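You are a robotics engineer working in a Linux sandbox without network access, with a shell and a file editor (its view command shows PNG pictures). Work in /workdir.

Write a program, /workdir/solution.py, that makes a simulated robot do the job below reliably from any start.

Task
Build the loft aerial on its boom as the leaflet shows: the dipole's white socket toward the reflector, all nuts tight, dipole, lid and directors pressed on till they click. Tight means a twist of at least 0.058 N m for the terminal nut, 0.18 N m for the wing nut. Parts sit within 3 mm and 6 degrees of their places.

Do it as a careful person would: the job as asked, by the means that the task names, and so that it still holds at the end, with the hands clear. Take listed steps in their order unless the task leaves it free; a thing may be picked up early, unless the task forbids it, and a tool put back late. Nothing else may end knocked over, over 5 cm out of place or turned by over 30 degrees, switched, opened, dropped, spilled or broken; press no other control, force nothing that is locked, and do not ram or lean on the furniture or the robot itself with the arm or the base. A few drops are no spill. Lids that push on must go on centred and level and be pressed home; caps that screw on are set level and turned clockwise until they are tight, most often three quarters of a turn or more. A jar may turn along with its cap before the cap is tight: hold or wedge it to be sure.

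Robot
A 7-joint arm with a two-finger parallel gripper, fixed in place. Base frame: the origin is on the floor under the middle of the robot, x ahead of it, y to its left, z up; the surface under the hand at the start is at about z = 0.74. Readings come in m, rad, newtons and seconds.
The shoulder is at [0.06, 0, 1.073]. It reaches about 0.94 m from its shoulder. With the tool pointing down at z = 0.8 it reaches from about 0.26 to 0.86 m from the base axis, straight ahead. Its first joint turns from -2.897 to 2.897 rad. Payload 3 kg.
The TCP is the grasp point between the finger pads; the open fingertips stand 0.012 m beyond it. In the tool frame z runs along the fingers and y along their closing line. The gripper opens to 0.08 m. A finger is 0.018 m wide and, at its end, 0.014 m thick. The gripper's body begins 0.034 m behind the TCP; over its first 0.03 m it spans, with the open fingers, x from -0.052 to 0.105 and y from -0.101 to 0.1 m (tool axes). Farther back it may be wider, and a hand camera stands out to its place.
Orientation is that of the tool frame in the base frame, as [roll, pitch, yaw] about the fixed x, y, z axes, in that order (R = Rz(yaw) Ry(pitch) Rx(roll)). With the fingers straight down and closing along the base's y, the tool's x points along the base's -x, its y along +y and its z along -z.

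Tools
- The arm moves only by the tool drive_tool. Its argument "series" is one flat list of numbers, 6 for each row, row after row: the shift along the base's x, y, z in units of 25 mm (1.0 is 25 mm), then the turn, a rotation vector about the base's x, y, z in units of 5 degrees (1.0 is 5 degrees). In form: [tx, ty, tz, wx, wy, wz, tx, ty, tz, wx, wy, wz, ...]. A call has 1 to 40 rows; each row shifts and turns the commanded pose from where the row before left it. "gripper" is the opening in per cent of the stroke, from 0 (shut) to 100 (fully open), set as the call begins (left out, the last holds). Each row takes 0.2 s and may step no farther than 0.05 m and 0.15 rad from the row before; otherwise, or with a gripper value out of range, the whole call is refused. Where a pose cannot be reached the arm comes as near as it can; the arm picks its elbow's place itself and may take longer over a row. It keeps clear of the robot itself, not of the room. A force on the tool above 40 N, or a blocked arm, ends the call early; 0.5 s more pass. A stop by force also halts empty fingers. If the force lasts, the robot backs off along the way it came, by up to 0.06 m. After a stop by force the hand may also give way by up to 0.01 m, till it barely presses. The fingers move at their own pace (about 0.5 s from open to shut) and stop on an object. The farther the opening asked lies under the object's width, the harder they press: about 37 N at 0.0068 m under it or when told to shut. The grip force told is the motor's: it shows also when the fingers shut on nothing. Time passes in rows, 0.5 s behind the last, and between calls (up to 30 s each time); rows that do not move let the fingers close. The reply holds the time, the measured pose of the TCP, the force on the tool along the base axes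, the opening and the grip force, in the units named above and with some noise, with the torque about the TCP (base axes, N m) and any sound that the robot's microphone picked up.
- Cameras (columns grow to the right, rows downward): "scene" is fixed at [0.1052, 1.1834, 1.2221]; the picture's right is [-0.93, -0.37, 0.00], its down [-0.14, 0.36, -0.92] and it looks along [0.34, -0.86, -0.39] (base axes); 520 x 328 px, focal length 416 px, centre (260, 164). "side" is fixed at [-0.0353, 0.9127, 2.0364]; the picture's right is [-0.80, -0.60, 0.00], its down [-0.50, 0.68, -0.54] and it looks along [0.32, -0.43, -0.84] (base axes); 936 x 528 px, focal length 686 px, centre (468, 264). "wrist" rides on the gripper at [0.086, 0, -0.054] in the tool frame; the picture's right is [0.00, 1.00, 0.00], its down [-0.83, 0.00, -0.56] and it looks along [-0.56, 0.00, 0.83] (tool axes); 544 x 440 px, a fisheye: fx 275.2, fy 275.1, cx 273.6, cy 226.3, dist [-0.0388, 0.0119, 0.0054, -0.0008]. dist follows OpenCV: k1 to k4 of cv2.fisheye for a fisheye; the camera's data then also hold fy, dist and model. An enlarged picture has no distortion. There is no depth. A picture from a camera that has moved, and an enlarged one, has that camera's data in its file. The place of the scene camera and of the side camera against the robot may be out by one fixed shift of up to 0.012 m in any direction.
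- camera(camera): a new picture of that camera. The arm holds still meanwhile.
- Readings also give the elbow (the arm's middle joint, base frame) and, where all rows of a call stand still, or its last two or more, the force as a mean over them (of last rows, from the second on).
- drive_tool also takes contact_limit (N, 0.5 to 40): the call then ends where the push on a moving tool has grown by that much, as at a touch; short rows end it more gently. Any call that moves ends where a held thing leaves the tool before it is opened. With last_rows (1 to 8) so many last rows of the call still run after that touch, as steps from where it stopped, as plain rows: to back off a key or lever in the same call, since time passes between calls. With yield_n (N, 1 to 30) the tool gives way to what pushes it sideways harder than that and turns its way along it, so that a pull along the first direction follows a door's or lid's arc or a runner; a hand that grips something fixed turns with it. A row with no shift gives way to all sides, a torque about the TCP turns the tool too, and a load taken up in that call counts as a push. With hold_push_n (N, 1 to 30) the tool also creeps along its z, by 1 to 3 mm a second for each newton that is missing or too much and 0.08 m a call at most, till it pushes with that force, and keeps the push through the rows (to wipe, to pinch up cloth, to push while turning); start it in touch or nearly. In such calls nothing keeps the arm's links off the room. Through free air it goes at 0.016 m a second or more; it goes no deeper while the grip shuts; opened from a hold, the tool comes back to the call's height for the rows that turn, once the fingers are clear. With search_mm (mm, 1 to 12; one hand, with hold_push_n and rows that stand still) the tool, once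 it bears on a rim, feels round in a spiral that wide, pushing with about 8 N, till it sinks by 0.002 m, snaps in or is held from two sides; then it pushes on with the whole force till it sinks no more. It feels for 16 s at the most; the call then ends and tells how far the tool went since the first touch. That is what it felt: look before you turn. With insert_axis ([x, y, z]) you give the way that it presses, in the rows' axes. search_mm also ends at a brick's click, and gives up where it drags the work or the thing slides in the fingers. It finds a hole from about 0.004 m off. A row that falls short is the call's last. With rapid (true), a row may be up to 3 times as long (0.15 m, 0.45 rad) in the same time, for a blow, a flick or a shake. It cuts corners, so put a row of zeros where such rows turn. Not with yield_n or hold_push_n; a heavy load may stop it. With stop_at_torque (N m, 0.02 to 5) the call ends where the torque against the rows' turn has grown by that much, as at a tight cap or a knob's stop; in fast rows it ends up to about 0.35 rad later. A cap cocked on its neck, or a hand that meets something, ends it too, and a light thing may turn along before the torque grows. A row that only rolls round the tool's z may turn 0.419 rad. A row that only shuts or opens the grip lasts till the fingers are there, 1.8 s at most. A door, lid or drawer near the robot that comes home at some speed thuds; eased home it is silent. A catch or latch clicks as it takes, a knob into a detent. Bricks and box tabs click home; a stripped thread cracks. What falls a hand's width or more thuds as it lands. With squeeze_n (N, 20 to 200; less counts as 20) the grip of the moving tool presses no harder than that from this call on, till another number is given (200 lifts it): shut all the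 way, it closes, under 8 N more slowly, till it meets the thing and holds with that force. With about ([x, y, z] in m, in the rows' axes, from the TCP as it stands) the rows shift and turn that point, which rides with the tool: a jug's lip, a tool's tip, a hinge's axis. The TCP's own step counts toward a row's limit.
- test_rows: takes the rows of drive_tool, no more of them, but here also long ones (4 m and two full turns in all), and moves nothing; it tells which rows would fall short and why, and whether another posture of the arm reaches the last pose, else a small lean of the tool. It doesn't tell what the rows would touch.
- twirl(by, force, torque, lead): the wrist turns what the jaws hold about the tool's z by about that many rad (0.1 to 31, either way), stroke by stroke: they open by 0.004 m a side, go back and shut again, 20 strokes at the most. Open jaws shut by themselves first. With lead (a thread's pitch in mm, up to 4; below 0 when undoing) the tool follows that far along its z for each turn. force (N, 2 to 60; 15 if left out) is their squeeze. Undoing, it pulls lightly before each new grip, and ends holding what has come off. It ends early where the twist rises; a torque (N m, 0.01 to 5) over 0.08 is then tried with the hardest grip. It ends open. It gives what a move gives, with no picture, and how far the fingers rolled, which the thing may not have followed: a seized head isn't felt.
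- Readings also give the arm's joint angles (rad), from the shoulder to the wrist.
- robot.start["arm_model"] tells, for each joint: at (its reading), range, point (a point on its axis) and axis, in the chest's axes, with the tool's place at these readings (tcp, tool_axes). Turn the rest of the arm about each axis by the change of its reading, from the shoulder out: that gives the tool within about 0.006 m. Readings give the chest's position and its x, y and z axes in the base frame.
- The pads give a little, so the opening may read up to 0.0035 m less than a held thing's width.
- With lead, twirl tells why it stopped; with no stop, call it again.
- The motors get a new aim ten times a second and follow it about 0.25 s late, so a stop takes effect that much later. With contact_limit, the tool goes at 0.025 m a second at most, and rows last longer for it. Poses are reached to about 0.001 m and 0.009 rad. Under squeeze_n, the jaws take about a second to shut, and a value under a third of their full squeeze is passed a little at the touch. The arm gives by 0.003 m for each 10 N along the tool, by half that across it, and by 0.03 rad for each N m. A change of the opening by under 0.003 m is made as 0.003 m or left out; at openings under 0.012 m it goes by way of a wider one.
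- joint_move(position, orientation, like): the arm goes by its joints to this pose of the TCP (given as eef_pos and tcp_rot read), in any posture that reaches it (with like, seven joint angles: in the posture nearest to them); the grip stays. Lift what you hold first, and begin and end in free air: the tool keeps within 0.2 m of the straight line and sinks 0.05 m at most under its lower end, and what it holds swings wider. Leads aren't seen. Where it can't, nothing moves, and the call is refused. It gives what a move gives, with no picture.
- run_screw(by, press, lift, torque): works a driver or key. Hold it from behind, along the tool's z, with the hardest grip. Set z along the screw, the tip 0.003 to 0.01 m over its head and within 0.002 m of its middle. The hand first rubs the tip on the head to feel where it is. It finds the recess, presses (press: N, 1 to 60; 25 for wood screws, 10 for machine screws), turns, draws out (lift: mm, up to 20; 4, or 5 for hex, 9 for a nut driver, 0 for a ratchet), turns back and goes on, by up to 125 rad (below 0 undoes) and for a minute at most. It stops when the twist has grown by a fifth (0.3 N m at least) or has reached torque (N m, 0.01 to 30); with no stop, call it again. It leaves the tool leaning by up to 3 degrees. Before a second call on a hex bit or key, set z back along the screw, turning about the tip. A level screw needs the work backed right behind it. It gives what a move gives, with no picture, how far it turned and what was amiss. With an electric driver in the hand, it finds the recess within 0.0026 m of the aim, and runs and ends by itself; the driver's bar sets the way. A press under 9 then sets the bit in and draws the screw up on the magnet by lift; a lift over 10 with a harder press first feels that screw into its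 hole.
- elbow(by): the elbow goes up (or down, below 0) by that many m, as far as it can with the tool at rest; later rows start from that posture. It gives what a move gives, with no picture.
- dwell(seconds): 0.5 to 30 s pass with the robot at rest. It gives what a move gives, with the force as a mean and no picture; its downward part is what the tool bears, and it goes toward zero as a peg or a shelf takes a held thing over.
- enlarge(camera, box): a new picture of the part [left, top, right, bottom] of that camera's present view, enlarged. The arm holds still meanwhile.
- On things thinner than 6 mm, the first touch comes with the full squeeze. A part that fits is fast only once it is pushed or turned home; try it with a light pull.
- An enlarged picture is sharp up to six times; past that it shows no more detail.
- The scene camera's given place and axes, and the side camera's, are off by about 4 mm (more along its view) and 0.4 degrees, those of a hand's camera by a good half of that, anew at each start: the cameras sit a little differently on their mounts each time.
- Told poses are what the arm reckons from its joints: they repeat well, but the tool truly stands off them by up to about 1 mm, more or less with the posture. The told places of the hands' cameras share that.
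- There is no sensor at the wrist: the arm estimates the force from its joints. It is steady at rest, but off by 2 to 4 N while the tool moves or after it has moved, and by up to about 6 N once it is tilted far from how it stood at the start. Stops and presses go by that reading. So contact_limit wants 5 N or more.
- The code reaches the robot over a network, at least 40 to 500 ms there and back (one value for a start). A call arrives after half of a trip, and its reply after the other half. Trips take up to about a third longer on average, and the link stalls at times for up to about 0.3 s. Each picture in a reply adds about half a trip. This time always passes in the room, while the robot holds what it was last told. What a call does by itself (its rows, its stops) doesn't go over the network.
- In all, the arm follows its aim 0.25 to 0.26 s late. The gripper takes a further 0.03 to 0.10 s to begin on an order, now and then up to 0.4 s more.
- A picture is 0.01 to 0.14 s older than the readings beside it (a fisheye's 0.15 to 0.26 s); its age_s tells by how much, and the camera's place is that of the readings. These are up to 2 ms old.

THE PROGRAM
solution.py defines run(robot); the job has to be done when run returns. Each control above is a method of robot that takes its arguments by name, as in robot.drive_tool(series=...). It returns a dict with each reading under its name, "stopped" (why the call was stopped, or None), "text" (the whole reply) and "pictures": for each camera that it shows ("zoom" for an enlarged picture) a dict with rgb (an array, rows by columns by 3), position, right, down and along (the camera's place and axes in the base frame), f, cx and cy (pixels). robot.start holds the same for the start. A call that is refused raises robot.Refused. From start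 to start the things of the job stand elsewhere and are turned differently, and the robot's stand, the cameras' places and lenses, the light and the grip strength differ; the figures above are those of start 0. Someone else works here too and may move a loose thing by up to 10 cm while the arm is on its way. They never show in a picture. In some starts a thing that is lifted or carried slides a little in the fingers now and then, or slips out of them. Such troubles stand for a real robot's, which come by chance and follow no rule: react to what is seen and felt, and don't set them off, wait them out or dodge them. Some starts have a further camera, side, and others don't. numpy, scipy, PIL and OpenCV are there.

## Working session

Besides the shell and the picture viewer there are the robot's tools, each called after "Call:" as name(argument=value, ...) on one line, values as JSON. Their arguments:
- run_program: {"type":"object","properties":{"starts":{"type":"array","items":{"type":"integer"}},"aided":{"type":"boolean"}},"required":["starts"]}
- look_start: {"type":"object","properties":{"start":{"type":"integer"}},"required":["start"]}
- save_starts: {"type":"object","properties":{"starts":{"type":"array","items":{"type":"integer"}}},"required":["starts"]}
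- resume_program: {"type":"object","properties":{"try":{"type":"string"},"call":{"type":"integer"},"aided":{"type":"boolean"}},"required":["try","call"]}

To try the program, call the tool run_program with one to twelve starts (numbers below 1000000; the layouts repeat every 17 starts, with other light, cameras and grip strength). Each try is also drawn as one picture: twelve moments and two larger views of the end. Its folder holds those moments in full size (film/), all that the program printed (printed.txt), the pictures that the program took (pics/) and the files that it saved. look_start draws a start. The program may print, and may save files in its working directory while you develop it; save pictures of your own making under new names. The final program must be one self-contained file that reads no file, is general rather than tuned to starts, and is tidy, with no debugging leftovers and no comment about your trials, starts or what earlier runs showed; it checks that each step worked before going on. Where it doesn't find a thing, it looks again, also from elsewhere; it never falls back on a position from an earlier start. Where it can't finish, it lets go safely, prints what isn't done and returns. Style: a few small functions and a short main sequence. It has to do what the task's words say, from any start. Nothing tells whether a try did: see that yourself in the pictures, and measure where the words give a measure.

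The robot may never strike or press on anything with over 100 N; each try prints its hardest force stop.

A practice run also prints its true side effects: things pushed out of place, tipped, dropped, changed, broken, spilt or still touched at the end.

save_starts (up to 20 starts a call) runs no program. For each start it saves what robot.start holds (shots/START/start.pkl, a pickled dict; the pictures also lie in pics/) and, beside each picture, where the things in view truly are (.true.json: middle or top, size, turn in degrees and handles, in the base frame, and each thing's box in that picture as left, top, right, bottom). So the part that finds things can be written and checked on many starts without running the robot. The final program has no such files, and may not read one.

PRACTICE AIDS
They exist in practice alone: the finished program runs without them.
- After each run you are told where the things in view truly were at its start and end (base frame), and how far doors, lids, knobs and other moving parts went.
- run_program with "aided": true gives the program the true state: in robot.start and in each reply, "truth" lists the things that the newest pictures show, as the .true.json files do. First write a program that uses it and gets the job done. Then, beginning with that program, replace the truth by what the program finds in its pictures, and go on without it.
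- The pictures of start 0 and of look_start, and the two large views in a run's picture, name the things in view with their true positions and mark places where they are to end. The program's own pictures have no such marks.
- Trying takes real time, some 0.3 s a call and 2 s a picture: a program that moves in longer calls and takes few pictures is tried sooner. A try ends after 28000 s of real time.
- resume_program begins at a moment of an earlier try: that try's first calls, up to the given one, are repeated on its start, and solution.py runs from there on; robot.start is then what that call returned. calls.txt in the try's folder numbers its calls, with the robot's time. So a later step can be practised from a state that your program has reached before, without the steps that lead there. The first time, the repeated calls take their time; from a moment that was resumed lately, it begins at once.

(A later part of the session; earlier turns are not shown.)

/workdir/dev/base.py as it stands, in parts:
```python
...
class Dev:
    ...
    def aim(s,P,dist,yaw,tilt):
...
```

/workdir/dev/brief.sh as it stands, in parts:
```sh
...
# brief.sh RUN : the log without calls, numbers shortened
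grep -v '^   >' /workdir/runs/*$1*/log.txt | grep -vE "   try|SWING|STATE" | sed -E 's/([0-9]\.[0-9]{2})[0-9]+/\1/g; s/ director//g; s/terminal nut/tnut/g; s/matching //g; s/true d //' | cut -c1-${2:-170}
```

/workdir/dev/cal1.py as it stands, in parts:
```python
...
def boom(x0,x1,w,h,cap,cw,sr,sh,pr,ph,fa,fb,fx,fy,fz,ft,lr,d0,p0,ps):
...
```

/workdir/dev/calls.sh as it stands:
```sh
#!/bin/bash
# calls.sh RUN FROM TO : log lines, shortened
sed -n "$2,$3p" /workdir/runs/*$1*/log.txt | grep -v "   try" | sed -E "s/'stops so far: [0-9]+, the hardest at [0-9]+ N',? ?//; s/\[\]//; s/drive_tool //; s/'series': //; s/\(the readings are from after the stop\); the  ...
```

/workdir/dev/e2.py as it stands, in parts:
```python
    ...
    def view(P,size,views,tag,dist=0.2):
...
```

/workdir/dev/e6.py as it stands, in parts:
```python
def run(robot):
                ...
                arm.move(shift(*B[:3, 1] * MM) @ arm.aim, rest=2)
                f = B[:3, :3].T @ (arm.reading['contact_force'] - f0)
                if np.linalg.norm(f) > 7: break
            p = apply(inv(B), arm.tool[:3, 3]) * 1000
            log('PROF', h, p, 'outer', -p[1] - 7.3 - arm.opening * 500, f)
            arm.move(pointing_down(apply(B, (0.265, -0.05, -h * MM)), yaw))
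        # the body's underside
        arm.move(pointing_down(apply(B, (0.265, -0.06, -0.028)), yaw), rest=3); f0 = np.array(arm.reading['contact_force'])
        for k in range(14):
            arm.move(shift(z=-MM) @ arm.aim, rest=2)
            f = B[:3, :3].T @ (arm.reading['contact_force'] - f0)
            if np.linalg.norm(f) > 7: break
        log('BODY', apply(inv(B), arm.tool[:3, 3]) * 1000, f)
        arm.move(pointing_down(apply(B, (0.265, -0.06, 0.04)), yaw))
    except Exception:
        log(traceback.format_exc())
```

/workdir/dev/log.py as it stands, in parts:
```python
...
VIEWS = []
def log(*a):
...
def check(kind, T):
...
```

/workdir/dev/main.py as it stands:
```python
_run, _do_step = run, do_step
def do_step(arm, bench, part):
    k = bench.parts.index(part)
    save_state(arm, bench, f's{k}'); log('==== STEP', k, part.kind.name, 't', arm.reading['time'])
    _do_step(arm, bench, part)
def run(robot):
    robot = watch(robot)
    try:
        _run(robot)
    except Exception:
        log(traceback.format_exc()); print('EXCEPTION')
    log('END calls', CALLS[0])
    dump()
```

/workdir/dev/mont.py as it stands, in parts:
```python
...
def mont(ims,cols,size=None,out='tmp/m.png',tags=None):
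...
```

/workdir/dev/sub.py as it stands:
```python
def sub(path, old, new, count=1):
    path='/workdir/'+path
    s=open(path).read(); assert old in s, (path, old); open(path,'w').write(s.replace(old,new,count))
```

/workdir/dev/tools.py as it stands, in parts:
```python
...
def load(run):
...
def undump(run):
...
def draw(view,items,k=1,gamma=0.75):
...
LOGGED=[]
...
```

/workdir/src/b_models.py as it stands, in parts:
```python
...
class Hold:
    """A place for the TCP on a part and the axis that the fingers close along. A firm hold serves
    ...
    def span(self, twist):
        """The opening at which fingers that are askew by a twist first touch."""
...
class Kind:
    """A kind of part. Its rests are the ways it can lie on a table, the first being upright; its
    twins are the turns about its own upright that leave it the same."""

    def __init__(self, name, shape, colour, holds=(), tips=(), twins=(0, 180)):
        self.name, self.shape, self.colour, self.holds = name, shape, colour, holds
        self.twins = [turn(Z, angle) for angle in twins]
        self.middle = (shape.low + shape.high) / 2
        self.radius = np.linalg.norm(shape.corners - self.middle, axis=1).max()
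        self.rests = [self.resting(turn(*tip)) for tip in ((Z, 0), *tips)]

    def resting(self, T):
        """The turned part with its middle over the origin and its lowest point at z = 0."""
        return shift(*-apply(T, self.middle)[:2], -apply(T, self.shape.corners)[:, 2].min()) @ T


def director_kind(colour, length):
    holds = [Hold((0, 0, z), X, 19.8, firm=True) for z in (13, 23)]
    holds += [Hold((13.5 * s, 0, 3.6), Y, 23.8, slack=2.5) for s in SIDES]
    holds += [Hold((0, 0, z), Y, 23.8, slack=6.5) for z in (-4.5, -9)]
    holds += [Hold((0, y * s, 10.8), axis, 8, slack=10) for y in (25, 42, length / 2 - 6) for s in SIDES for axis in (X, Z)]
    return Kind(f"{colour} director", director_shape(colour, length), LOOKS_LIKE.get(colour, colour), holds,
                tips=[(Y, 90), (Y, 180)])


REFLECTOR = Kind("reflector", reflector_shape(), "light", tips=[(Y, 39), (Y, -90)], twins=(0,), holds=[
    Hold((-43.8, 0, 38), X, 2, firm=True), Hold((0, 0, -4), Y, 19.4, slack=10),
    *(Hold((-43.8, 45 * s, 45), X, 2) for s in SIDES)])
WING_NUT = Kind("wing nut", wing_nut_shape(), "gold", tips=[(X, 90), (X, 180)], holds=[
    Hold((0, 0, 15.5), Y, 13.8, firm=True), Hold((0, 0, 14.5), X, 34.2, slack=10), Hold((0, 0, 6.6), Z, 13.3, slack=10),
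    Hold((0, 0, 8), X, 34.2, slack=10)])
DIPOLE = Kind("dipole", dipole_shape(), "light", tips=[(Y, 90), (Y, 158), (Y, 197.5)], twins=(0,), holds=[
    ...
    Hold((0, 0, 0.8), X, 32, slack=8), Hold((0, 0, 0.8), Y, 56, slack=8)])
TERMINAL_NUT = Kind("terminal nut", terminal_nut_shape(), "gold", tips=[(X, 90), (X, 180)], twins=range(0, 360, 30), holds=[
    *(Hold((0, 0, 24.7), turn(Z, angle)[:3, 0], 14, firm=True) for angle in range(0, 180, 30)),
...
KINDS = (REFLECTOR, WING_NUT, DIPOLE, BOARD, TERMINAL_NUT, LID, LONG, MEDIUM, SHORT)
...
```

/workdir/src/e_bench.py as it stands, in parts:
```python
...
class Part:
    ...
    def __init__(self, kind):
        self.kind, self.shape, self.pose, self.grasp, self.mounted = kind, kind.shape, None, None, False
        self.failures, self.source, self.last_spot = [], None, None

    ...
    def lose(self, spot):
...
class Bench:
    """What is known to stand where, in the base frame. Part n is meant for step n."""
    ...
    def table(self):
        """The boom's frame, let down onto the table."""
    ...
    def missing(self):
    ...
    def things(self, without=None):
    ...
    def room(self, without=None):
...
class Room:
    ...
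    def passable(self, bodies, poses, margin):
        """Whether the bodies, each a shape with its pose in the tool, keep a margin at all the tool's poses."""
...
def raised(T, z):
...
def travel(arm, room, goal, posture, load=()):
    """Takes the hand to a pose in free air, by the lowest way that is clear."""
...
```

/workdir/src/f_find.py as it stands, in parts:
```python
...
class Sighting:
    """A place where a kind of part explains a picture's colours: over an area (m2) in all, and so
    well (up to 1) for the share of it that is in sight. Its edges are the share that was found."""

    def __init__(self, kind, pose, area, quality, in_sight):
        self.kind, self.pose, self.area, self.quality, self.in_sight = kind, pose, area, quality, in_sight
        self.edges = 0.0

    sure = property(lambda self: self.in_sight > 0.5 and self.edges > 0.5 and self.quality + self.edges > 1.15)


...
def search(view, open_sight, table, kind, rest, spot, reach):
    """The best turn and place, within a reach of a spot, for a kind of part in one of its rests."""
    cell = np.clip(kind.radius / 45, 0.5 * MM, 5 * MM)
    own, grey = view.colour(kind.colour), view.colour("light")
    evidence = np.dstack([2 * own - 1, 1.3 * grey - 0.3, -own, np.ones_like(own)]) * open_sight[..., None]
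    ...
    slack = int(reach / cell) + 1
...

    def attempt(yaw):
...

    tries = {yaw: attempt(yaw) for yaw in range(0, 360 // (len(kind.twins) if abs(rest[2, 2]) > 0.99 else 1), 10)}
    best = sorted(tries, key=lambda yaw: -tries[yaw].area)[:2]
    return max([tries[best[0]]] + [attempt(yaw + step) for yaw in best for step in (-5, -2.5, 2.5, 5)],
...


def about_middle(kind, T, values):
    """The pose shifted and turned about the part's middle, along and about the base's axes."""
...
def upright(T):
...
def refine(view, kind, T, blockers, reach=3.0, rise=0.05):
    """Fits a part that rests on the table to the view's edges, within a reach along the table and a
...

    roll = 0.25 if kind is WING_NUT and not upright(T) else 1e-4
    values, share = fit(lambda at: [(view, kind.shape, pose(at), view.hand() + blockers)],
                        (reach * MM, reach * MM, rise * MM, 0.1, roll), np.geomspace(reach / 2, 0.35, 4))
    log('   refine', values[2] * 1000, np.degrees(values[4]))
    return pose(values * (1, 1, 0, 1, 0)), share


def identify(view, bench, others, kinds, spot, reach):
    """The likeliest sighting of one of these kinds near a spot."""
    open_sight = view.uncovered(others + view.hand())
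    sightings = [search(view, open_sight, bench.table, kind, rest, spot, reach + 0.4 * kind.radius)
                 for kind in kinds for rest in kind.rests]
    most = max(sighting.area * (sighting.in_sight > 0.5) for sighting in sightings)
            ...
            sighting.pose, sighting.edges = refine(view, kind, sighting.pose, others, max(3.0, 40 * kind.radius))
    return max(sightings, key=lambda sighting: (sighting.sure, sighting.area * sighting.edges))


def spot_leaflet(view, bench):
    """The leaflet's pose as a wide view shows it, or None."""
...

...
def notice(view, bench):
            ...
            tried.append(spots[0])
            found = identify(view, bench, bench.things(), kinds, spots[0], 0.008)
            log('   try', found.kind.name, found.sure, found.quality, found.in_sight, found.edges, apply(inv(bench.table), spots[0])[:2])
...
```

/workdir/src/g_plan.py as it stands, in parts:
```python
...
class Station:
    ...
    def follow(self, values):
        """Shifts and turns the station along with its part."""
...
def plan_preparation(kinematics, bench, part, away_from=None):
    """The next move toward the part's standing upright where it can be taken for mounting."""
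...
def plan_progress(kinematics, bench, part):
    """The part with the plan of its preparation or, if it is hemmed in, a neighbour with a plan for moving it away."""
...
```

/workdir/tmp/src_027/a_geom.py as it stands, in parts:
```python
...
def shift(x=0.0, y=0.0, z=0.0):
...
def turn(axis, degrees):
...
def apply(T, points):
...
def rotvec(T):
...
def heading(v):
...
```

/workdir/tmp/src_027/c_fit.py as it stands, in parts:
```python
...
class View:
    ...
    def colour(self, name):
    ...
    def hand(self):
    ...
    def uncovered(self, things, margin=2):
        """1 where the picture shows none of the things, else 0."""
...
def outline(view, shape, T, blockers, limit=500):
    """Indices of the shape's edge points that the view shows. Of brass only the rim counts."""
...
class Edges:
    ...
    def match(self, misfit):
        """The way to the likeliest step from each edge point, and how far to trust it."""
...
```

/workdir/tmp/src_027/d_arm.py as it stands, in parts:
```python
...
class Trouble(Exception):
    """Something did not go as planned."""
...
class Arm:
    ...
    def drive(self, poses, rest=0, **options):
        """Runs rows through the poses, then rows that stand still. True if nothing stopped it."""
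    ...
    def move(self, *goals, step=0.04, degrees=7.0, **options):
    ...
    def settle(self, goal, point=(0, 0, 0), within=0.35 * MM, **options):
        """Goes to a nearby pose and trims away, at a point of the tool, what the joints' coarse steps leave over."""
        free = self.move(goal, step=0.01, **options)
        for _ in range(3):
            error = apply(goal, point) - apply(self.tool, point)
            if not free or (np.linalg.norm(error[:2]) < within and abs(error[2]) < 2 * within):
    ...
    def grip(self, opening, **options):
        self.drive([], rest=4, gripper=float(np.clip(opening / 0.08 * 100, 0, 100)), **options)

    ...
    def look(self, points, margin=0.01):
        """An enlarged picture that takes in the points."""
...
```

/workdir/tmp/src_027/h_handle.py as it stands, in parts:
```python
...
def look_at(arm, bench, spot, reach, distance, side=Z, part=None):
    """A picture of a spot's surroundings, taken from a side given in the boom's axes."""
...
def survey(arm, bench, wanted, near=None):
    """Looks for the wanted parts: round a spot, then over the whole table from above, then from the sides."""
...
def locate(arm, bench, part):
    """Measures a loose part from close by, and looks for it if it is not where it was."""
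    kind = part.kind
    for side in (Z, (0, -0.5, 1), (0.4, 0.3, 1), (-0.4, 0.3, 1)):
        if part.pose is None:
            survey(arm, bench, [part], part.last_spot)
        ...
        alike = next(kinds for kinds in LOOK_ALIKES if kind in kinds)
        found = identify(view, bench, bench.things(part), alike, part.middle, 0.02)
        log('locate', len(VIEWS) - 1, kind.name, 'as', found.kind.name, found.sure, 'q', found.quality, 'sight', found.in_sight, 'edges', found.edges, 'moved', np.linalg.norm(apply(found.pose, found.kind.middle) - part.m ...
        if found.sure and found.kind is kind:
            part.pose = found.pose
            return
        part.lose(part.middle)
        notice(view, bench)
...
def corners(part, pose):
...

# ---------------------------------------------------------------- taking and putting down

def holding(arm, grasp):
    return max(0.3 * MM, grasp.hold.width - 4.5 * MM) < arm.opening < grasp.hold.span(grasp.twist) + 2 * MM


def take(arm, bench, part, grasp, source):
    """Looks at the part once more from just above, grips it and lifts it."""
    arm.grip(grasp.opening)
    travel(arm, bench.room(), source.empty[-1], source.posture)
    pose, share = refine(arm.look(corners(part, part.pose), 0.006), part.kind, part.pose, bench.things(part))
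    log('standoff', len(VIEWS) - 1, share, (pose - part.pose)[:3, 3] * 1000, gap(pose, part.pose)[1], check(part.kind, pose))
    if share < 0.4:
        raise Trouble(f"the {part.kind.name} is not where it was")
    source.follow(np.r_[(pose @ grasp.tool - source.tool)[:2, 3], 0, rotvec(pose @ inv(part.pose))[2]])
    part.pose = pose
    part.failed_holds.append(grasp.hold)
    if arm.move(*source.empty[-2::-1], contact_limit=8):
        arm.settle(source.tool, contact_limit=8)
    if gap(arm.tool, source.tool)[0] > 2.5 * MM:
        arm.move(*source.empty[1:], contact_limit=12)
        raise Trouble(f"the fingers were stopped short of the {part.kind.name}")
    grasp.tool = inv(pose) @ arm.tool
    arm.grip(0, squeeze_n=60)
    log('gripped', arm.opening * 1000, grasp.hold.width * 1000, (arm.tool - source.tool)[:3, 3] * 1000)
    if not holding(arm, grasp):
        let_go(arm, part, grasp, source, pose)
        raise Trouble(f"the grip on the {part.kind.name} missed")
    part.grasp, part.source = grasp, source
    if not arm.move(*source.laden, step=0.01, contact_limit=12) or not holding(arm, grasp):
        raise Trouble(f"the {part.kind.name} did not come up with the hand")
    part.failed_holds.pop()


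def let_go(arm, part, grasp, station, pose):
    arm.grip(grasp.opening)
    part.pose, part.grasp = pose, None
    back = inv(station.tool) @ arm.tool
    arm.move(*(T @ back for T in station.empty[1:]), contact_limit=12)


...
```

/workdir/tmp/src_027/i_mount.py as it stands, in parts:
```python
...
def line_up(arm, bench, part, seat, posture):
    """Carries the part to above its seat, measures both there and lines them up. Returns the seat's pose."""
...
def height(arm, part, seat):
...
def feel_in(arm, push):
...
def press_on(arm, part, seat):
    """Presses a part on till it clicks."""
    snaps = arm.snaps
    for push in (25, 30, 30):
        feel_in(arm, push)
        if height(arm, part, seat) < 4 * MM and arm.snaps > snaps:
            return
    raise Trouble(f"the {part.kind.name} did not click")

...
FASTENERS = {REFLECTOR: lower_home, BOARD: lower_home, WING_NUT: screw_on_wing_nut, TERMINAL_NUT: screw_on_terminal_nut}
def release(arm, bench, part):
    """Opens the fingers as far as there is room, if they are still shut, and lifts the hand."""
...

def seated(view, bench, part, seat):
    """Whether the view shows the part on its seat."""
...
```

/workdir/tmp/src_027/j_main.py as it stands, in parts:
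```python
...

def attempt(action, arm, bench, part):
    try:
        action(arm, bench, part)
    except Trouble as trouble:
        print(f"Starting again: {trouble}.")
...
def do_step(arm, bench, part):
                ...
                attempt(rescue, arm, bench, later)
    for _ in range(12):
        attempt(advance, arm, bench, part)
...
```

```bash
cd /workdir && python3 - <<'EOF'
exec(open('dev/sub.py').read())
F='src/f_find.py'
sub(F,'''    roll = 0.25 if kind is WING_NUT and not upright(T) else 1e-4
    values, share = fit(lambda at: [(view, kind.shape, pose(at), view.hand() + blockers)],
                        (reach * MM, reach * MM, rise * MM, 0.1, roll), np.geomspace(reach / 2, 0.35, 4))
    log('   refine', values[2] * 1000, np.degrees(values[4]))
''','''    rolls = (0, -0.3, 0.3) if kind is WING_NUT and abs(T[2, 2]) < 0.5 else (0,)
    spread = (reach * MM, reach * MM, rise * MM, 0.1, max(rolls) + 1e-4)
    values, share = max((fit(lambda at: [(view, kind.shape, pose(at), view.hand() + blockers)], spread,
                             np.geomspace(reach / 2, 0.35, 4), (0, 0, 0, 0, roll)) for roll in rolls), key=lambda found: found[1])
    if len(rolls) > 1: log('   roll', np.degrees(values[4]), share)
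''')
sub(F,'''        self.edges = 0.0
''','''        self.edges = self.weight = 0.0
''')
sub(F,'''    well (up to 1) for the share of it that is in sight. Its edges are the share that was found."""''',
'''    well (up to 1) for the share of it that is in sight. Its edges are the share that was found, and
    its weight is what all that speaks for it."""''')
sub(F,'''    return max(sightings, key=lambda sighting: (sighting.sure, sighting.area * sighting.edges))''',
'''            sighting.weight = sighting.area * (sighting.edges - 0.5) * len(outline(view, kind.shape, sighting.pose, others))
    log('   hyp', [(s.kind.name[:3], round(np.degrees(np.arccos(np.clip(s.pose[2, 2], -1, 1)))), round(float(s.area * 1e4), 1), round(float(s.quality), 2), round(s.edges, 2), round(float(s.weight * 1e2), 1)) for s in sightings if s.edges])
    return max(sightings, key=lambda sighting: (sighting.sure, sighting.weight))''')

H='src/h_handle.py'
s=open(H).read()
a=s.index('# ---------------------------------------------------------------- taking and putting down')
s=s[:a]+'''# ---------------------------------------------------------------- taking and putting down

def holding(arm, grasp):
    """Whether the fingers press on something about as wide as the hold."""
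    narrowest, widest = max(0.3 * MM, grasp.hold.width - 4.5 * MM), grasp.hold.span(grasp.twist) + 2 * MM
    return narrowest < arm.opening < widest and arm.reading["grip_force"] > 5


def level_wings(arm, room, grasp, source):
    """Rolls a lying wing nut level by lowering the fingertips on to its wings."""
    over = shift(z=0.015) @ source.tool
    if room.passable([(grasp.hand, np.eye(4))], [over], MM) and arm.move(*source.empty[-2:0:-1], over, contact_limit=8):
        arm.grip(0.019)
        arm.move(shift(z=0.008) @ source.tool, over, step=0.002, contact_limit=6)
        arm.grip(grasp.opening)


def take(arm, bench, part, grasp, source):
    """Looks at the part once more from just above, grips it and lifts it."""
    kind, bench.in_work = part.kind, part
    part.failures.append(source.tool)
    arm.grip(grasp.opening)
    travel(arm, bench.room(), source.empty[-1], source.posture)
    pose, share = refine(arm.look(corners(part, part.pose), 0.006), kind, part.pose, bench.things(part), 2.0, 1.5)
    log('standoff', len(VIEWS) - 1, share, (pose - part.pose)[:3, 3] * 1000, gap(pose, part.pose)[1], check(part.kind, pose))
    if share < 0.5:
        raise Trouble(f"the {kind.name} is not where it was")
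    source.follow(np.r_[(pose @ grasp.tool - source.tool)[:2, 3], 0, rotvec(pose @ inv(part.pose))[2]])
    part.pose = pose
    if kind is WING_NUT and abs(pose[2, 2]) < 0.5 and grasp.hold.axis is X:
        level_wings(arm, bench.room(part), grasp, source)
    if arm.move(*source.empty[-2::-1], contact_limit=8):
        arm.settle(source.tool, contact_limit=8)
    if gap(arm.tool, source.tool)[0] > 2.5 * MM:
        arm.move(*source.empty[1:], contact_limit=12)
        raise Trouble(f"the fingers were stopped short of the {kind.name}")
    if not arm.grip(0, squeeze_n=60):
        arm.move(shift(z=MM) @ arm.aim)
        arm.grip(0)
    grasp.tool = inv(pose) @ arm.tool
    log('gripped', arm.opening * 1000, grasp.hold.width * 1000, (arm.tool - source.tool)[:3, 3] * 1000)
    if not holding(arm, grasp):
        let_go(arm, part, grasp, source, pose)
        raise Trouble(f"the grip on the {kind.name} missed")
    part.grasp, part.source = grasp, source
    if not arm.move(*source.laden, step=0.01, contact_limit=12) or not holding(arm, grasp):
        raise Trouble(f"the {kind.name} did not come up with the hand")
    part.failures.clear()


def let_go(arm, part, grasp, station, pose):
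    arm.grip(grasp.opening)
    part.pose, part.grasp = pose, None
    back = inv(station.tool) @ arm.tool
    arm.move(*(T @ back for T in station.empty[1:]), contact_limit=12)


def carry(arm, bench, part, goal, posture):
    travel(arm, bench.room(part), goal, posture, [(part.shape, inv(part.grasp.tool))])
    if not holding(arm, part.grasp):
        raise Trouble(f"the {part.kind.name} has left the fingers")


def lower(arm, station):
    """Lowers what the hand holds to a station at the table, and tells how far short of it it stopped."""
    if arm.move(*station.laden[-2::-1], contact_limit=8):
        arm.move(station.tool, step=0.002, contact_limit=6)
    log('down', (arm.tool - station.tool)[:3, 3] * 1000)
    return gap(arm.tool, station.tool)[0]


def prepare(arm, bench, part):
    """Makes one move toward the part's standing upright where it can be taken for mounting."""
    moved, plan = plan_progress(arm.kinematics, bench, part)
    if moved is not part:
        locate(arm, bench, moved)
        plan = plan_preparation(arm.kinematics, bench, moved, part)
    if not plan:
        part.failures.clear()
        raise Trouble(f"the hand cannot get at the {part.kind.name}")
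    grasp, source, target, settled = plan
    log('PREP', moved.kind.name, 'hold', moved.kind.holds.index(grasp.hold), 'twist', grasp.twist, 'margin', grasp.margin, 'lean', np.degrees(np.arcsin(-source.tool[2, 0])), np.degrees(np.arcsin(-target.tool[2, 0])), 'to', apply(inv(bench.table), settled[:3, 3])[:2], 'tilt', np.degrees(np.arccos(np.clip([moved.pose[2, 2], settled[2, 2]], -1, 1))).round())
    take(arm, bench, moved, grasp, source)
    carry(arm, bench, moved, target.laden[-1], target.posture)
    short = lower(arm, target)
    if short < 0.025:
        let_go(arm, moved, grasp, target, settled)
    if short > 0.005:
        raise Trouble(f"the {moved.kind.name} touched down early")


def recover(arm, bench):
    """Gets the hand free and empty after trouble, and looks for the part that was in work. If the
    hand still holds it, it first goes back to where it was taken."""
    part, spot = bench.in_work, np.r_[arm.tool[:2, 3], bench.table[2, 3]]
    if part and part.grasp and arm.opening > 0.3 * MM:
        arm.move(raised(arm.aim, min(arm.aim[2, 3] + 0.04, bench.boom[2, 3] + 0.08)), contact_limit=15)
        travel(arm, bench.room(part), part.source.laden[-1], part.source.posture, [(part.shape, inv(part.grasp.tool))])
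        lower(arm, part.source)
        let_go(arm, part, part.grasp, part.source, part.pose)
    if part:
        part.lose(spot if part.grasp or part.pose is None else part.middle)
    arm.move(shift(z=0.04) @ arm.aim, contact_limit=15)
    if part:
        survey(arm, bench, [part], part.last_spot)
'''
open(H,'w').write(s)
sub('src/d_arm.py','''        self.drive([], rest=4, gripper=''','''        return self.drive([], rest=4, gripper=''')

I='src/i_mount.py'
sub(I,'''    """Presses a part on till it clicks."""
    snaps = arm.snaps
    for push in (25, 30, 30):
        feel_in(arm, push)
        if height(arm, part, seat) < 4 * MM and arm.snaps > snaps:
            return
''','''    """Presses a part on till it clicks or, with no click heard, withstands a light pull."""
    snaps = arm.snaps
    for push in (25, 30, 30):
        feel_in(arm, push)
        left = height(arm, part, seat)
        if left < 8 * MM and arm.snaps > snaps:
            return
        if left < 2 * MM and arm.move(shift(z=push * 0.3 * MM) @ arm.aim) and not arm.move(shift(z=0.008) @ arm.aim, step=0.001, contact_limit=8):
            return
''')
s=open(I).read()
a=s.index('def seated(')
s=s[:a]+'''def seated(view, bench, part):
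    """Whether the view shows the part on its seat."""
    kind, blockers = part.kind, view.hand() + bench.things(part)
    spread = (1.5 * MM,) * 3 + (0.02, 0.02, 1.0 if kind is WING_NUT else 0.02)
    values, share = fit(lambda at: [(view, part.shape, about_middle(kind, part.pose, at), blockers)], spread, (1.5, 0.8, 0.4, 0.3))
    log('seated', len(VIEWS) - 1, kind.name, share, values[:3] * 1000, np.degrees(values[3:]), check(kind, part.pose))
    return share > 0.5 and np.linalg.norm(values[:3]) < 3 * MM and np.linalg.norm(values[3:5]) < np.radians(4)


def inspect(arm, bench, part):
    """Makes sure of a mounted part from where the hand is, or else from other sides."""
    if not seated(arm.look(corners(part, part.pose)), bench, part):
        views = (look_at(arm, bench, part.middle, part.kind.radius + 0.01, 0.15 + part.kind.radius, side, part)
                 for side in ((0.4, -0.7, 1), (0.7, 0.3, 1), Z))
        if not any(seated(view, bench, part) for view in views):
            raise Trouble(f"the {part.kind.name} is not on its seat")


def mount(arm, bench, part, grasp, source, seat, posture):
    log('MOUNT', part.kind.name, 'hold', part.kind.holds.index(grasp.hold), 'margin', grasp.margin, 'q7', posture[6])
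    take(arm, bench, part, grasp, source)
    seat = line_up(arm, bench, part, seat, posture)
    FASTENERS.get(part.kind, press_on)(arm, part, seat)
    release(arm, bench, part)
    part.pose, part.mounted = bench.seat(part), True
    if part.kind is WING_NUT:
        part.pose = part.pose @ turn(Z, heading(arm.tool[:3, 0]) - heading(bench.boom[:3, 0]) + 42)
    inspect(arm, bench, part)
'''
open(I,'w').write(s)

J='src/j_main.py'
sub(J,'''def attempt(action, arm, bench, part):
    try:
''','''def attempt(action, arm, bench, part):
    bench.in_work = None
    try:
''')
sub(J,'''        for _ in range(3):
            if later.pose is not None and not stays''','''        for _ in range(4):
            if later.pose is not None and not stays''')
sub(J,'range(12)','range(14)')
EOF
sed -i 's/grep -vE "   try|SWING|STATE"/grep -vE "   try|   hyp|   roll|SWING|STATE"/' dev/brief.sh; sed -i 's/grep -v "   try"/grep -vE "   try|   hyp|   roll"/' dev/calls.sh; dev/build.sh dev/log.py dev/main.py; sed -n 1,60p dev/t_survey.py
```

```text
1742 solution.py
exec(open('/workdir/dev/tools.py').read())
LAY=pickle.load(open('/workdir/tmp/layouts.pkl','rb'))
ims=[];tags=[];R={}
for n in eval(sys.argv[1]):
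    D=data(n); V=D['views']; b=Bench(D['boom']); t=time.time()
    v=V[D['n0']-1]
    b.leaflet=spot_leaflet(v,b); L=LAY[n%17]['leaflet']
    out=f"{n} leaf {np.round(LOGGED[-1][1:4],2)} {b.leaflet is not None and np.round(np.array(gap(L,b.leaflet))*(1000,1))} |"; b.leaflet=L if b.leaflet is None else b.leaflet
    for i in range(D['n1'],D['n1']+6):
        FOUND.clear(); before=[p.pose is not None for p in b.parts]
        notice(V[i],b)
        for p,was in zip(b.parts,before):
            if was and p.pose is None: out+=f' LOST {p.kind.name}@{i}'
        for f,spot in FOUND:
            xs=[x for x in D['truth'] if KIND.get(x['name']) is f.kind]
            x=min(xs,key=lambda x:np.linalg.norm(err(f.kind,f.pose,x)[0])); d,tilt=err(f.kind,f.pose,x)
            right=np.linalg.norm(d)<8 and abs(tilt-x['tilt'])<25
            R.setdefault((f.kind.name,right),[]).append((f.quality,f.in_sight,f.edges,f.sure))
            if f.sure!=right and f.in_sight>0.5:
                out+=f" [{'FALSE' if f.sure else 'miss'} {f.kind.name}@{i} q{f.quality:.2f} s{f.in_sight:.2f} e{f.edges:.2f} d{np.linalg.norm(d):.0f} t{tilt:.0f}/{x['tilt']}]"
                v=V[i]; c=v.project(apply(f.pose,f.kind.middle)).astype(int); r=int(f.kind.radius*v.f/0.4*1.1)+25
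                ims.append(draw(v,[(f.kind.shape,f.pose,[])],k=2)[max(0,2*(c[1]-r)):max(9,2*(c[1]+r)),max(0,2*(c[0]-r)):max(9,2*(c[0]+r))]); tags.append(f'{n} {i}')
    for p in b.parts:
        if p.pose is None: out+=f' MISSING {p.kind.name}'; continue
        xs=[x for x in D['truth'] if KIND.get(x['name']) is p.kind]
        x=min(xs,key=lambda x:np.linalg.norm(err(p.kind,p.pose,x)[0])); d,tilt=err(p.kind,p.pose,x)
        if np.linalg.norm(d)>4 or abs(tilt-x['tilt'])>25: out+=f' OFF {p.kind.name} {d.round()} {tilt:.0f}'
    print(out,round(time.time()-t),flush=True)
for k,a in sorted(R.items()): print(k,len(a),np.min(a,0).round(2),np.median(a,0).round(2),np.max(a,0).round(2))
ims=[i for i in ims if i.size]
if ims: mont(ims[:18],6,300,tags=tags)
```

```bash
cd /workdir && n=$(grep -n "^in hand.*yellow" runs/027_start210/log.txt | head -1 | cut -d: -f1); dev/calls.sh 027_start210 $n $((n+12)) 420; python3 - <<'EOF'
exec(open('/workdir/dev/sub.py').read())
s=open('/workdir/dev/t_survey.py').read()
a=s.index("        for f,spot in FOUND:"); b=s.index("    for p in b.parts:\n        if p.pose is None")
s=s[:a]+s[b:]
s=s.replace("FOUND.clear(); ","")
s=s[:s.index("for k,a in sorted(R")]
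open('/workdir/dev/t_survey.py','w').write(s)
EOF
ls runs | grep -E "^01[0-2]_" | tr '\n' ' '
```

```text
in hand 79 yellow director 0.9852 [-0.642, 0.114, -1.7863] [0.0633, -0.5646, -0.2226] [true d [0.3, -0.4, 1.8] tilt 0 yaw 90.0 vs -90.0]
seat 0.9071 [0.36, 0.6653, -2.0997]
   > 1681.3 {1, cl: 8} p [0.5699, 0.0244, 0.8522] F [-1.0, 2.3, 0.8] Tz -0.02 w 0.0195 27.2  
   > 1682.4 {1, cl: 8} p [0.5697, 0.0243, 0.8468] F [-1.0, 1.9, 0.4] Tz -0.15 w 0.0195 27.4  
   > 1683.4 {1, cl: 8} p [0.5696, 0.0243, 0.8463] F [-1.3, 1.9, 0.1] Tz -0.14 w 0.0195 27.3  
   > 1684.5 {1, cl: 8} p [0.5696, 0.0243, 0.8463] F [-1.2, 2.0, 0.1] Tz -0.15 w 0.0195 27.1  
   > 1685.6 {1, cl: 8} p [0.5704, 0.0251, 0.8462] F [-1.0, 2.0, 0.0] Tz -0.15 w 0.0195 27.3  
   > 1692.1 {5, hold_push_n: 25, search_mm: 3} p [0.5698, 0.0252, 0.8333] F [-1.1, 1.4, 3.1] Tz -0.07 w 0.0195 26.9 stopped in row 5: it sank and bears again, or is held from two sides; the commanded pose is now the measured one [the tool went since the first touch: [-0.0004, -0.0001, -0.001], heard: snap, stopped in row 5: it sank and bears again, or is held from two sides; the commanded pose is now the measured one
   where [-0.541, 0.1244, 1.7954]
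   > 1693.9 {4, gripper: 30.0} p [0.5698, 0.0252, 0.8333] F [-1.0, 1.4, 2.0] Tz -0.04 w 0.0235 0.0  
   > 1696.6 {5, cl: 12} p [0.5698, 0.0249, 0.8781] F [-0.7, 1.6, 1.1] Tz -0.1 w 0.0235 0.0  
seated 80 yellow director 0.9593 [-0.3685, 0.8649, 1.4887] [-0.1673, -0.1525, -0.0214] [true d [0.6, -1.0, -0.3] tilt 0 yaw 90.0 vs -90.0]
STATE s10 calls 615 views 81
010_start205 010_start206 011_start204 011_start207 011_start208 011_start209 011_start210 011_start211 011_start212 011_start213 012_start214 012_start215 012_start216 012_start217 012_start218 012_start219 012_start220 
```

```bash
cd /workdir && python3 - <<'EOF'
exec(open('dev/sub.py').read())
sub('src/i_mount.py',"if left < 2 * MM and arm.move(shift(z=push * 0.3 * MM) @ arm.aim) and not arm.move(","if left < 2.5 * MM and not arm.move(")
EOF
grep -n "left < 2" src/i_mount.py; (timeout 560 python3 dev/t_survey.py "range(204,212)" > tmp/a.txt 2>&1 & timeout 560 python3 dev/t_survey.py "range(212,221)" > tmp/b.txt 2>&1; wait); cut -c1-250 tmp/a.txt tmp/b.txt
```

```text
76:        if left < 2.5 * MM and not arm.move(shift(z=0.008) @ arm.aim, step=0.001, contact_limit=8):
204 leaf [0.94 0.91 1.  ] [3. 0.] | MISSING red director 23
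205 leaf [0.95 0.73 1.  ] [8. 0.] | OFF lid [1. 1. 0.] 180 25
206 leaf [0.91 0.89 0.88] [3. 0.] | MISSING blue director 25
207 leaf [0.94 0.88 0.98] [2. 0.] | OFF terminal nut [-5. -1.  0.] 90 OFF lid [-2. -0.  0.] 180 OFF red director [-3. -3.  0.] 90 23
208 leaf [0.96 0.92 1.  ] [3. 0.] | 23
209 leaf [0.91 0.83 1.  ] [2. 0.] | OFF lid [0. 0. 0.] 180 22
210 leaf [0.96 0.69 1.  ] [4. 0.] | OFF matching board [ 8. -0.  0.] 180 OFF lid [1. 0. 0.] 180 25
211 leaf [0.89 0.79 1.  ] [5. 0.] | OFF terminal nut [ 4. -1.  0.] 90 29
212 leaf [0.97 0.86 1.  ] [5. 0.] | OFF matching board [-267.  357.    2.] 153 OFF lid [3. 1. 0.] 180 17
213 leaf [0.88 0.82 1.  ] [3. 0.] | OFF lid [-1. -1.  0.] 180 23
214 leaf [0.93 0.9  0.93] [3. 1.] | OFF lid [2. 1. 0.] 180 25
215 leaf [0.89 0.88 0.9 ] [2. 0.] | 21
216 leaf [0.93 0.86 1.  ] [1. 1.] | OFF matching board [-4.  2.  0.] 0 27
217 leaf [0.98 0.61 1.  ] [1. 0.] | 18
218 leaf [0.96 0.85 1.  ] [3. 0.] | OFF matching board [5. 6. 0.] 180 OFF lid [-1.  1.  0.] 180 20
219 leaf [0.98 0.69 0.99] [5. 1.] | OFF red director [-2. -1.  1.] 180 23
220 leaf [0.93 0.86 0.97] [4. 0.] | MISSING blue director 28
```

```bash
cd /workdir && cat > dev/t_loc.py <<'EOF'
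exec(open('/workdir/dev/tools.py').read())
byname={k.name:k for k in KINDS}
for run in sys.argv[1].split(','):
    D=undump(run); S=pickle.load(open(glob.glob(f'/workdir/runs/{run}*/state_s0.pkl')[0],'rb')); b=Bench(S['boom']); b.leaflet=S['leaflet']; n=0
    for l in open(glob.glob(f'/workdir/runs/{run}*/log.txt')[0]):
        if l.startswith('locate') and re.search(sys.argv[2],l) and n<int(sys.argv[3]):
            n+=1
            i,name=re.match(r'locate (\d+) (.*?) as',l).groups(); kind=byname[name]
            v=D['views'][int(i)]; h,w=v.rgb.shape[:2]; ray=v.camera[:3,:3]@np.r_[((w/2,h/2)-v.centre)/v.f,1]; spot=v.eye+ray*(0.75-v.eye[2])/ray[2]
            f=identify(v,b,b.things(),[(kind,r) for r in kind.rests],spot,0.03)
            t=re.search(r'tilt (\d+)',l); t=int(t[1]) if t else -1; e=round(np.degrees(np.arccos(np.clip(f.pose[2,2],-1,1))))
            print(run[-3:],i,'OK ' if abs(t-e)<20 else 'BAD',t,' '.join(f'{k}{a}:{ar}/{q}/{ed}/{w}' for k,a,ar,q,ed,w in LOGGED[-1][1]),flush=True)
EOF
python3 - <<'EOF'
exec(open('/workdir/dev/sub.py').read())
F='src/f_find.py'
sub(F,'''def identify(view, bench, others, kinds, spot, reach):
    """The likeliest sighting of one of these kinds near a spot."""''','''def identify(view, bench, others, candidates, spot, reach):
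    """The likeliest sighting near a spot of one of the candidates, each a kind in one of its rests."""''')
sub(F,'''reach + 0.4 * kind.radius)
                 for kind in kinds for rest in kind.rests]''','''reach + 0.4 * kind.radius) for kind, rest in candidates]''')
sub(F,'''            found = identify(view, bench, bench.things(), kinds, spots[0], 0.008)''','''            found = identify(view, bench, bench.things(), candidates(kinds, bench.missing()), spots[0], 0.008)''')
sub(F,'''def spot_leaflet(''','''def candidates(kinds, parts):
    """The kinds in their usual rests, and in the others too if one of the parts may have tumbled."""
    tumbled = {part.kind for part in parts if part.tumbled}
    return [(kind, rest) for kind in kinds for rest in kind.rests[:None if kind in tumbled else kind.usual]]


def spot_leaflet(''')
sub('src/h_handle.py','''bench.things(part), alike, part.middle, 0.02)''','''bench.things(part), candidates(alike, [part]), part.middle, 0.02)''')
sub('src/h_handle.py','''        part.lose(spot if part.grasp or part.pose is None else part.middle)
''','''        part.lose(spot if part.grasp or part.pose is None else part.middle)
        part.tumbled = True
''')
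sub('src/e_bench.py','''self.failures, self.source, self.last_spot = [], None, None''','''self.failures, self.source, self.last_spot, self.tumbled = [], None, None, False''')
M='src/b_models.py'
sub(M,'''    """A kind of part. Its rests are the ways it can lie on a table, the first being upright; its
    twins are the turns about its own upright that leave it the same."""

    def __init__(self, name, shape, colour, holds=(), tips=(), twins=(0, 180)):
        self.name, self.shape, self.colour, self.holds = name, shape, colour, holds
''','''    """A kind of part. Its rests are the ways it can lie on a table: upright, then tipped ever
    farther; the first few are usual. Its twins are the turns about its upright that leave it the same."""

    def __init__(self, name, shape, colour, holds=(), tips=(), usual=1, twins=(0, 180)):
        self.name, self.shape, self.colour, self.holds, self.usual = name, shape, colour, holds, usual
''')
sub(M,'tips=[(Y, 90), (Y, 180)])','tips=[(Y, 90), (Y, 180)], usual=2)')
sub(M,'"gold", tips=[(X, 90), (X, 180)], holds','"gold", tips=[(X, 90), (X, 180)], usual=2, holds')
sub(M,'tips=[(X, 90), (X, 180)], twins','tips=[(X, 90), (X, 180)], usual=2, twins')
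EOF
(python3 dev/t_loc.py 027_start210 "." 40 > tmp/a.txt & python3 dev/t_loc.py 027_start209,027_start208,027_start206,027_start204 "(lid|board|dipole|reflector) as" 4 > tmp/b.txt; wait); cat tmp/a.txt tmp/b.txt | cut -c1-150
```

```text
210 15 OK  0 dip0:59.3/0.94/0.99/43.9 dip158:54.3/0.85/0.63/13.6 dip162:58.2/0.89/0.65/15.6
210 17 OK  0 ref0:64.9/0.87/0.83/86.4 ref39:61.1/0.83/0.28/-102.7
210 19 BAD 0 ref0:56.1/0.73/0.29/-32.8 ref39:50.9/0.8/0.27/-92.0
210 23 OK  90 win90:3.4/0.91/0.97/2.3
210 25 OK  90 win90:3.0/0.82/0.96/2.0
210 27 BAD 0 win0:1.5/0.64/0.86/0.6 win180:1.7/0.68/0.93/0.9
210 31 OK  0 dip0:58.9/0.92/0.96/43.0 dip158:54.6/0.85/0.58/8.2 dip162:58.8/0.9/0.64/15.1
210 35 OK  0 mat0:13.9/0.94/1.0/14.9 mat153:10.8/0.62/0.47/-0.7 mat180:11.0/0.59/0.44/-1.3
210 39 OK  90 ter90:2.4/0.93/0.85/1.0
210 41 OK  90 ter90:2.4/0.93/0.89/1.1
210 43 OK  0 ter0:1.5/0.93/1.0/0.7 ter180:1.4/0.89/0.45/-0.1
210 47 OK  90 ter90:2.2/0.87/0.86/0.9
210 49 OK  90 ter90:2.5/0.96/0.86/1.1
210 51 OK  0 ter0:1.6/0.95/1.0/0.7 ter180:1.4/0.9/0.51/0.0
210 55 OK  0 lid0:40.1/0.97/1.0/39.5 lid180:40.1/0.97/0.52/3.6
210 57 OK  0 lid0:39.9/0.96/1.0/40.5 lid180:39.9/0.96/0.52/3.0
210 61 OK  90 red0:8.1/0.48/0.53/0.2 red90:11.0/0.66/0.88/3.9
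210 63 OK  90 red90:10.8/0.65/0.93/4.5
210 65 OK  0 red0:13.0/0.78/0.92/4.3 red180:11.0/0.72/0.55/0.5
210 69 OK  90 red0:7.6/0.43/0.52/0.1 red90:10.3/0.62/0.95/4.7 red180:7.2/0.48/0.53/0.3
210 71 OK  0 red0:10.9/0.63/0.9/3.5 red180:8.8/0.57/0.55/0.4
210 75 OK  90 yel0:8.4/0.55/0.58/0.6 yel90:10.4/0.69/0.89/4.6 yel180:7.6/0.53/0.49/-0.1
210 77 OK  0 yel0:10.8/0.7/0.96/4.4 yel180:7.7/0.54/0.53/0.2
210 81 OK  90 yel0:8.5/0.55/0.71/1.7 yel90:11.8/0.78/0.96/6.6
210 83 OK  0 yel0:11.6/0.75/0.96/4.3 yel180:8.6/0.6/0.58/0.7
210 87 OK  0 blu0:10.7/0.78/0.94/4.6 blu180:8.6/0.68/0.51/0.1
210 91 OK  90 blu0:8.1/0.58/0.55/0.4 blu90:10.4/0.78/0.95/6.2
210 93 OK  90 blu0:7.3/0.52/0.61/0.8 blu90:10.2/0.77/0.91/5.6
210 95 OK  90 blu0:7.4/0.53/0.51/0.1 blu90:10.5/0.79/0.94/6.1
210 97 OK  0 blu0:10.2/0.73/0.96/4.5 blu180:8.0/0.63/0.51/0.1
210 101 OK  90 blu90:8.8/0.67/0.88/4.3
210 104 OK  90 blu0:6.3/0.46/0.48/-0.2 blu90:8.9/0.67/0.92/4.9
210 106 OK  0 blu0:9.4/0.68/0.95/3.9 blu180:7.6/0.6/0.54/0.3
209 16 OK  0 dip0:59.6/0.93/0.98/44.9 dip158:56.8/0.89/0.64/15.0 dip162:56.7/0.87/0.63/13.2
209 18 OK  0 mat0:14.1/0.95/1.0/14.9 mat153:10.9/0.62/0.44/-1.6 mat180:10.9/0.59/0.46/-1.0
209 20 OK  0 lid0:40.4/0.98/1.0/39.2 lid180:40.4/0.98/0.52/2.8
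209 22 OK  0 ref0:62.4/0.86/0.88/96.6 ref39:59.1/0.82/0.31/-89.0
208 17 OK  0 dip0:59.0/0.94/0.89/34.6 dip158:56.8/0.89/0.61/11.6 dip162:59.2/0.93/0.64/14.5
208 27 BAD 0 ref0:49.2/0.66/0.24/-40.9 ref39:51.4/0.78/0.25/-95.3
206 15 OK  0 mat0:13.8/0.92/1.0/14.2 mat153:11.0/0.62/0.44/-1.4 mat180:10.9/0.59/0.44/-1.4
206 17 OK  0 lid0:39.9/0.97/1.0/40.5 lid180:39.9/0.97/0.51/1.6
206 23 OK  0 ref0:58.6/0.77/0.85/68.0
206 33 OK  0 dip0:57.9/0.89/0.96/37.0 dip158:54.0/0.83/0.55/4.9 dip162:57.8/0.9/0.62/11.9
204 15 OK  0 dip0:46.8/1.01/0.81/16.1 dip158:46.0/0.99/0.71/13.8 dip163:44.4/0.94/0.61/6.3
204 23 OK  0 ref0:64.1/0.87/0.78/74.9 ref39:58.6/0.81/0.27/-104.7
204 25 OK  0 ref0:50.1/0.66/0.79/48.6 ref39:42.7/0.59/0.22/-92.0
```

```bash
cd /workdir && grep -h "^locate 19 " runs/027_start210/log.txt | cut -c1-170; grep -h "^locate 27 " runs/027_start208/log.txt| cut -c1-170; python3 - <<'EOF'
exec(open('/workdir/dev/sub.py').read())
M='src/b_models.py'
sub(M,'"gold", tips=[(X, 90), (X, 180)], usual=2, holds','"gold", tips=[(X, 90)], usual=2, holds')
sub(M,''' Hold((0, 0, 6.6), Z, 13.3, slack=10),
    Hold((0, 0, 8), X, 34.2, slack=10)])''',''' Hold((0, 0, 6.6), Z, 13.3, slack=10)])''')
exec(open('/workdir/dev/tools.py').read())
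ims=[]
for run,i in (('027_start210',19),('027_start208',27)):
    D=undump(run); S=pickle.load(open(glob.glob(f'/workdir/runs/{run}*/state_s0.pkl')[0],'rb')); b=Bench(S['boom']); b.leaflet=S['leaflet']
    v=D['views'][i]; h,w=v.rgb.shape[:2]; ray=v.camera[:3,:3]@np.r_[((w/2,h/2)-v.centre)/v.f,1]; spot=v.eye+ray*(0.75-v.eye[2])/ray[2]
    f=search(v,v.uncovered(b.things()+v.hand()),b.table,REFLECTOR,REFLECTOR.rests[0],spot,0.03+0.4*REFLECTOR.radius)
    ims+=[draw(v,[(REFLECTOR.shape,f.pose,[])]),np.dstack([v.colour('light')*255]*3).astype('u1')]
mont(ims,2,560)
EOF
```

```text
locate 19 reflector as reflector True q 0.8589 sight 0.9989 edges 0.843 moved 1.5921 up 1.0 [true d [0.0, -0.6, 0.3] tilt 0 yaw 2.0 vs 1.7]
locate 27 reflector as reflector True q 0.8519 sight 0.9989 edges 0.771 moved 2.825 up 1.0 [true d [1.4, -0.6, 0.4] tilt 0 yaw 144.0 vs 143.9]
```

View /workdir/tmp/m.png

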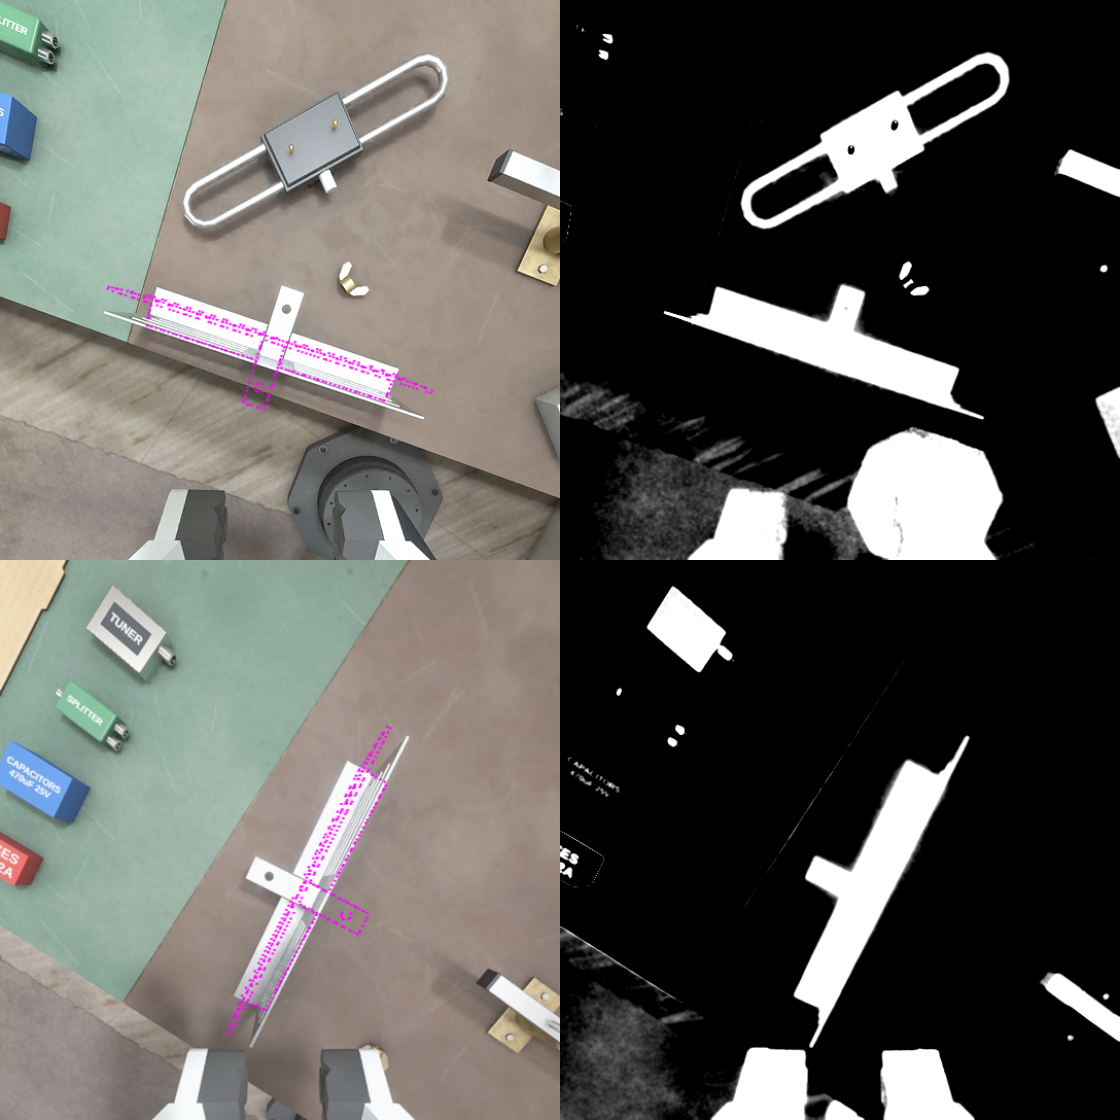

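```bash
cd /workdir && python3 - <<'EOF'
exec(open('/workdir/dev/sub.py').read())
sub('src/f_find.py','key=lambda yaw: -tries[yaw].area)[:2]','key=lambda yaw: -tries[yaw].area)[:4]')
sub('src/h_handle.py','''    for side in (Z, (0, -0.5, 1), (0.4, 0.3, 1), (-0.4, 0.3, 1)):
        if part.pose is None:''','''    for side in (Z, (0, -0.5, 1), (0.4, 0.3, 1), (-0.4, 0.3, 1), Z)[part.tumbled:]:
        if part.pose is None:''')
sub('src/h_handle.py','''            part.pose = found.pose
            return
''','''            part.pose, part.tumbled = found.pose, part.tumbled and not upright(found.pose)
            return
''')
EOF
python3 dev/t_loc.py 027_start210,027_start208 "reflector as" 4 | cut -c1-150; dev/build.sh dev/log.py dev/main.py
```

```text
210 17 OK  0 ref0:64.9/0.87/0.83/86.4 ref39:61.1/0.83/0.28/-102.7
210 19 BAD 0 ref0:56.1/0.73/0.29/-32.8 ref39:50.9/0.8/0.27/-92.0
208 27 BAD 0 ref0:49.2/0.66/0.24/-40.9 ref39:51.4/0.78/0.25/-95.3
1747 solution.py
```

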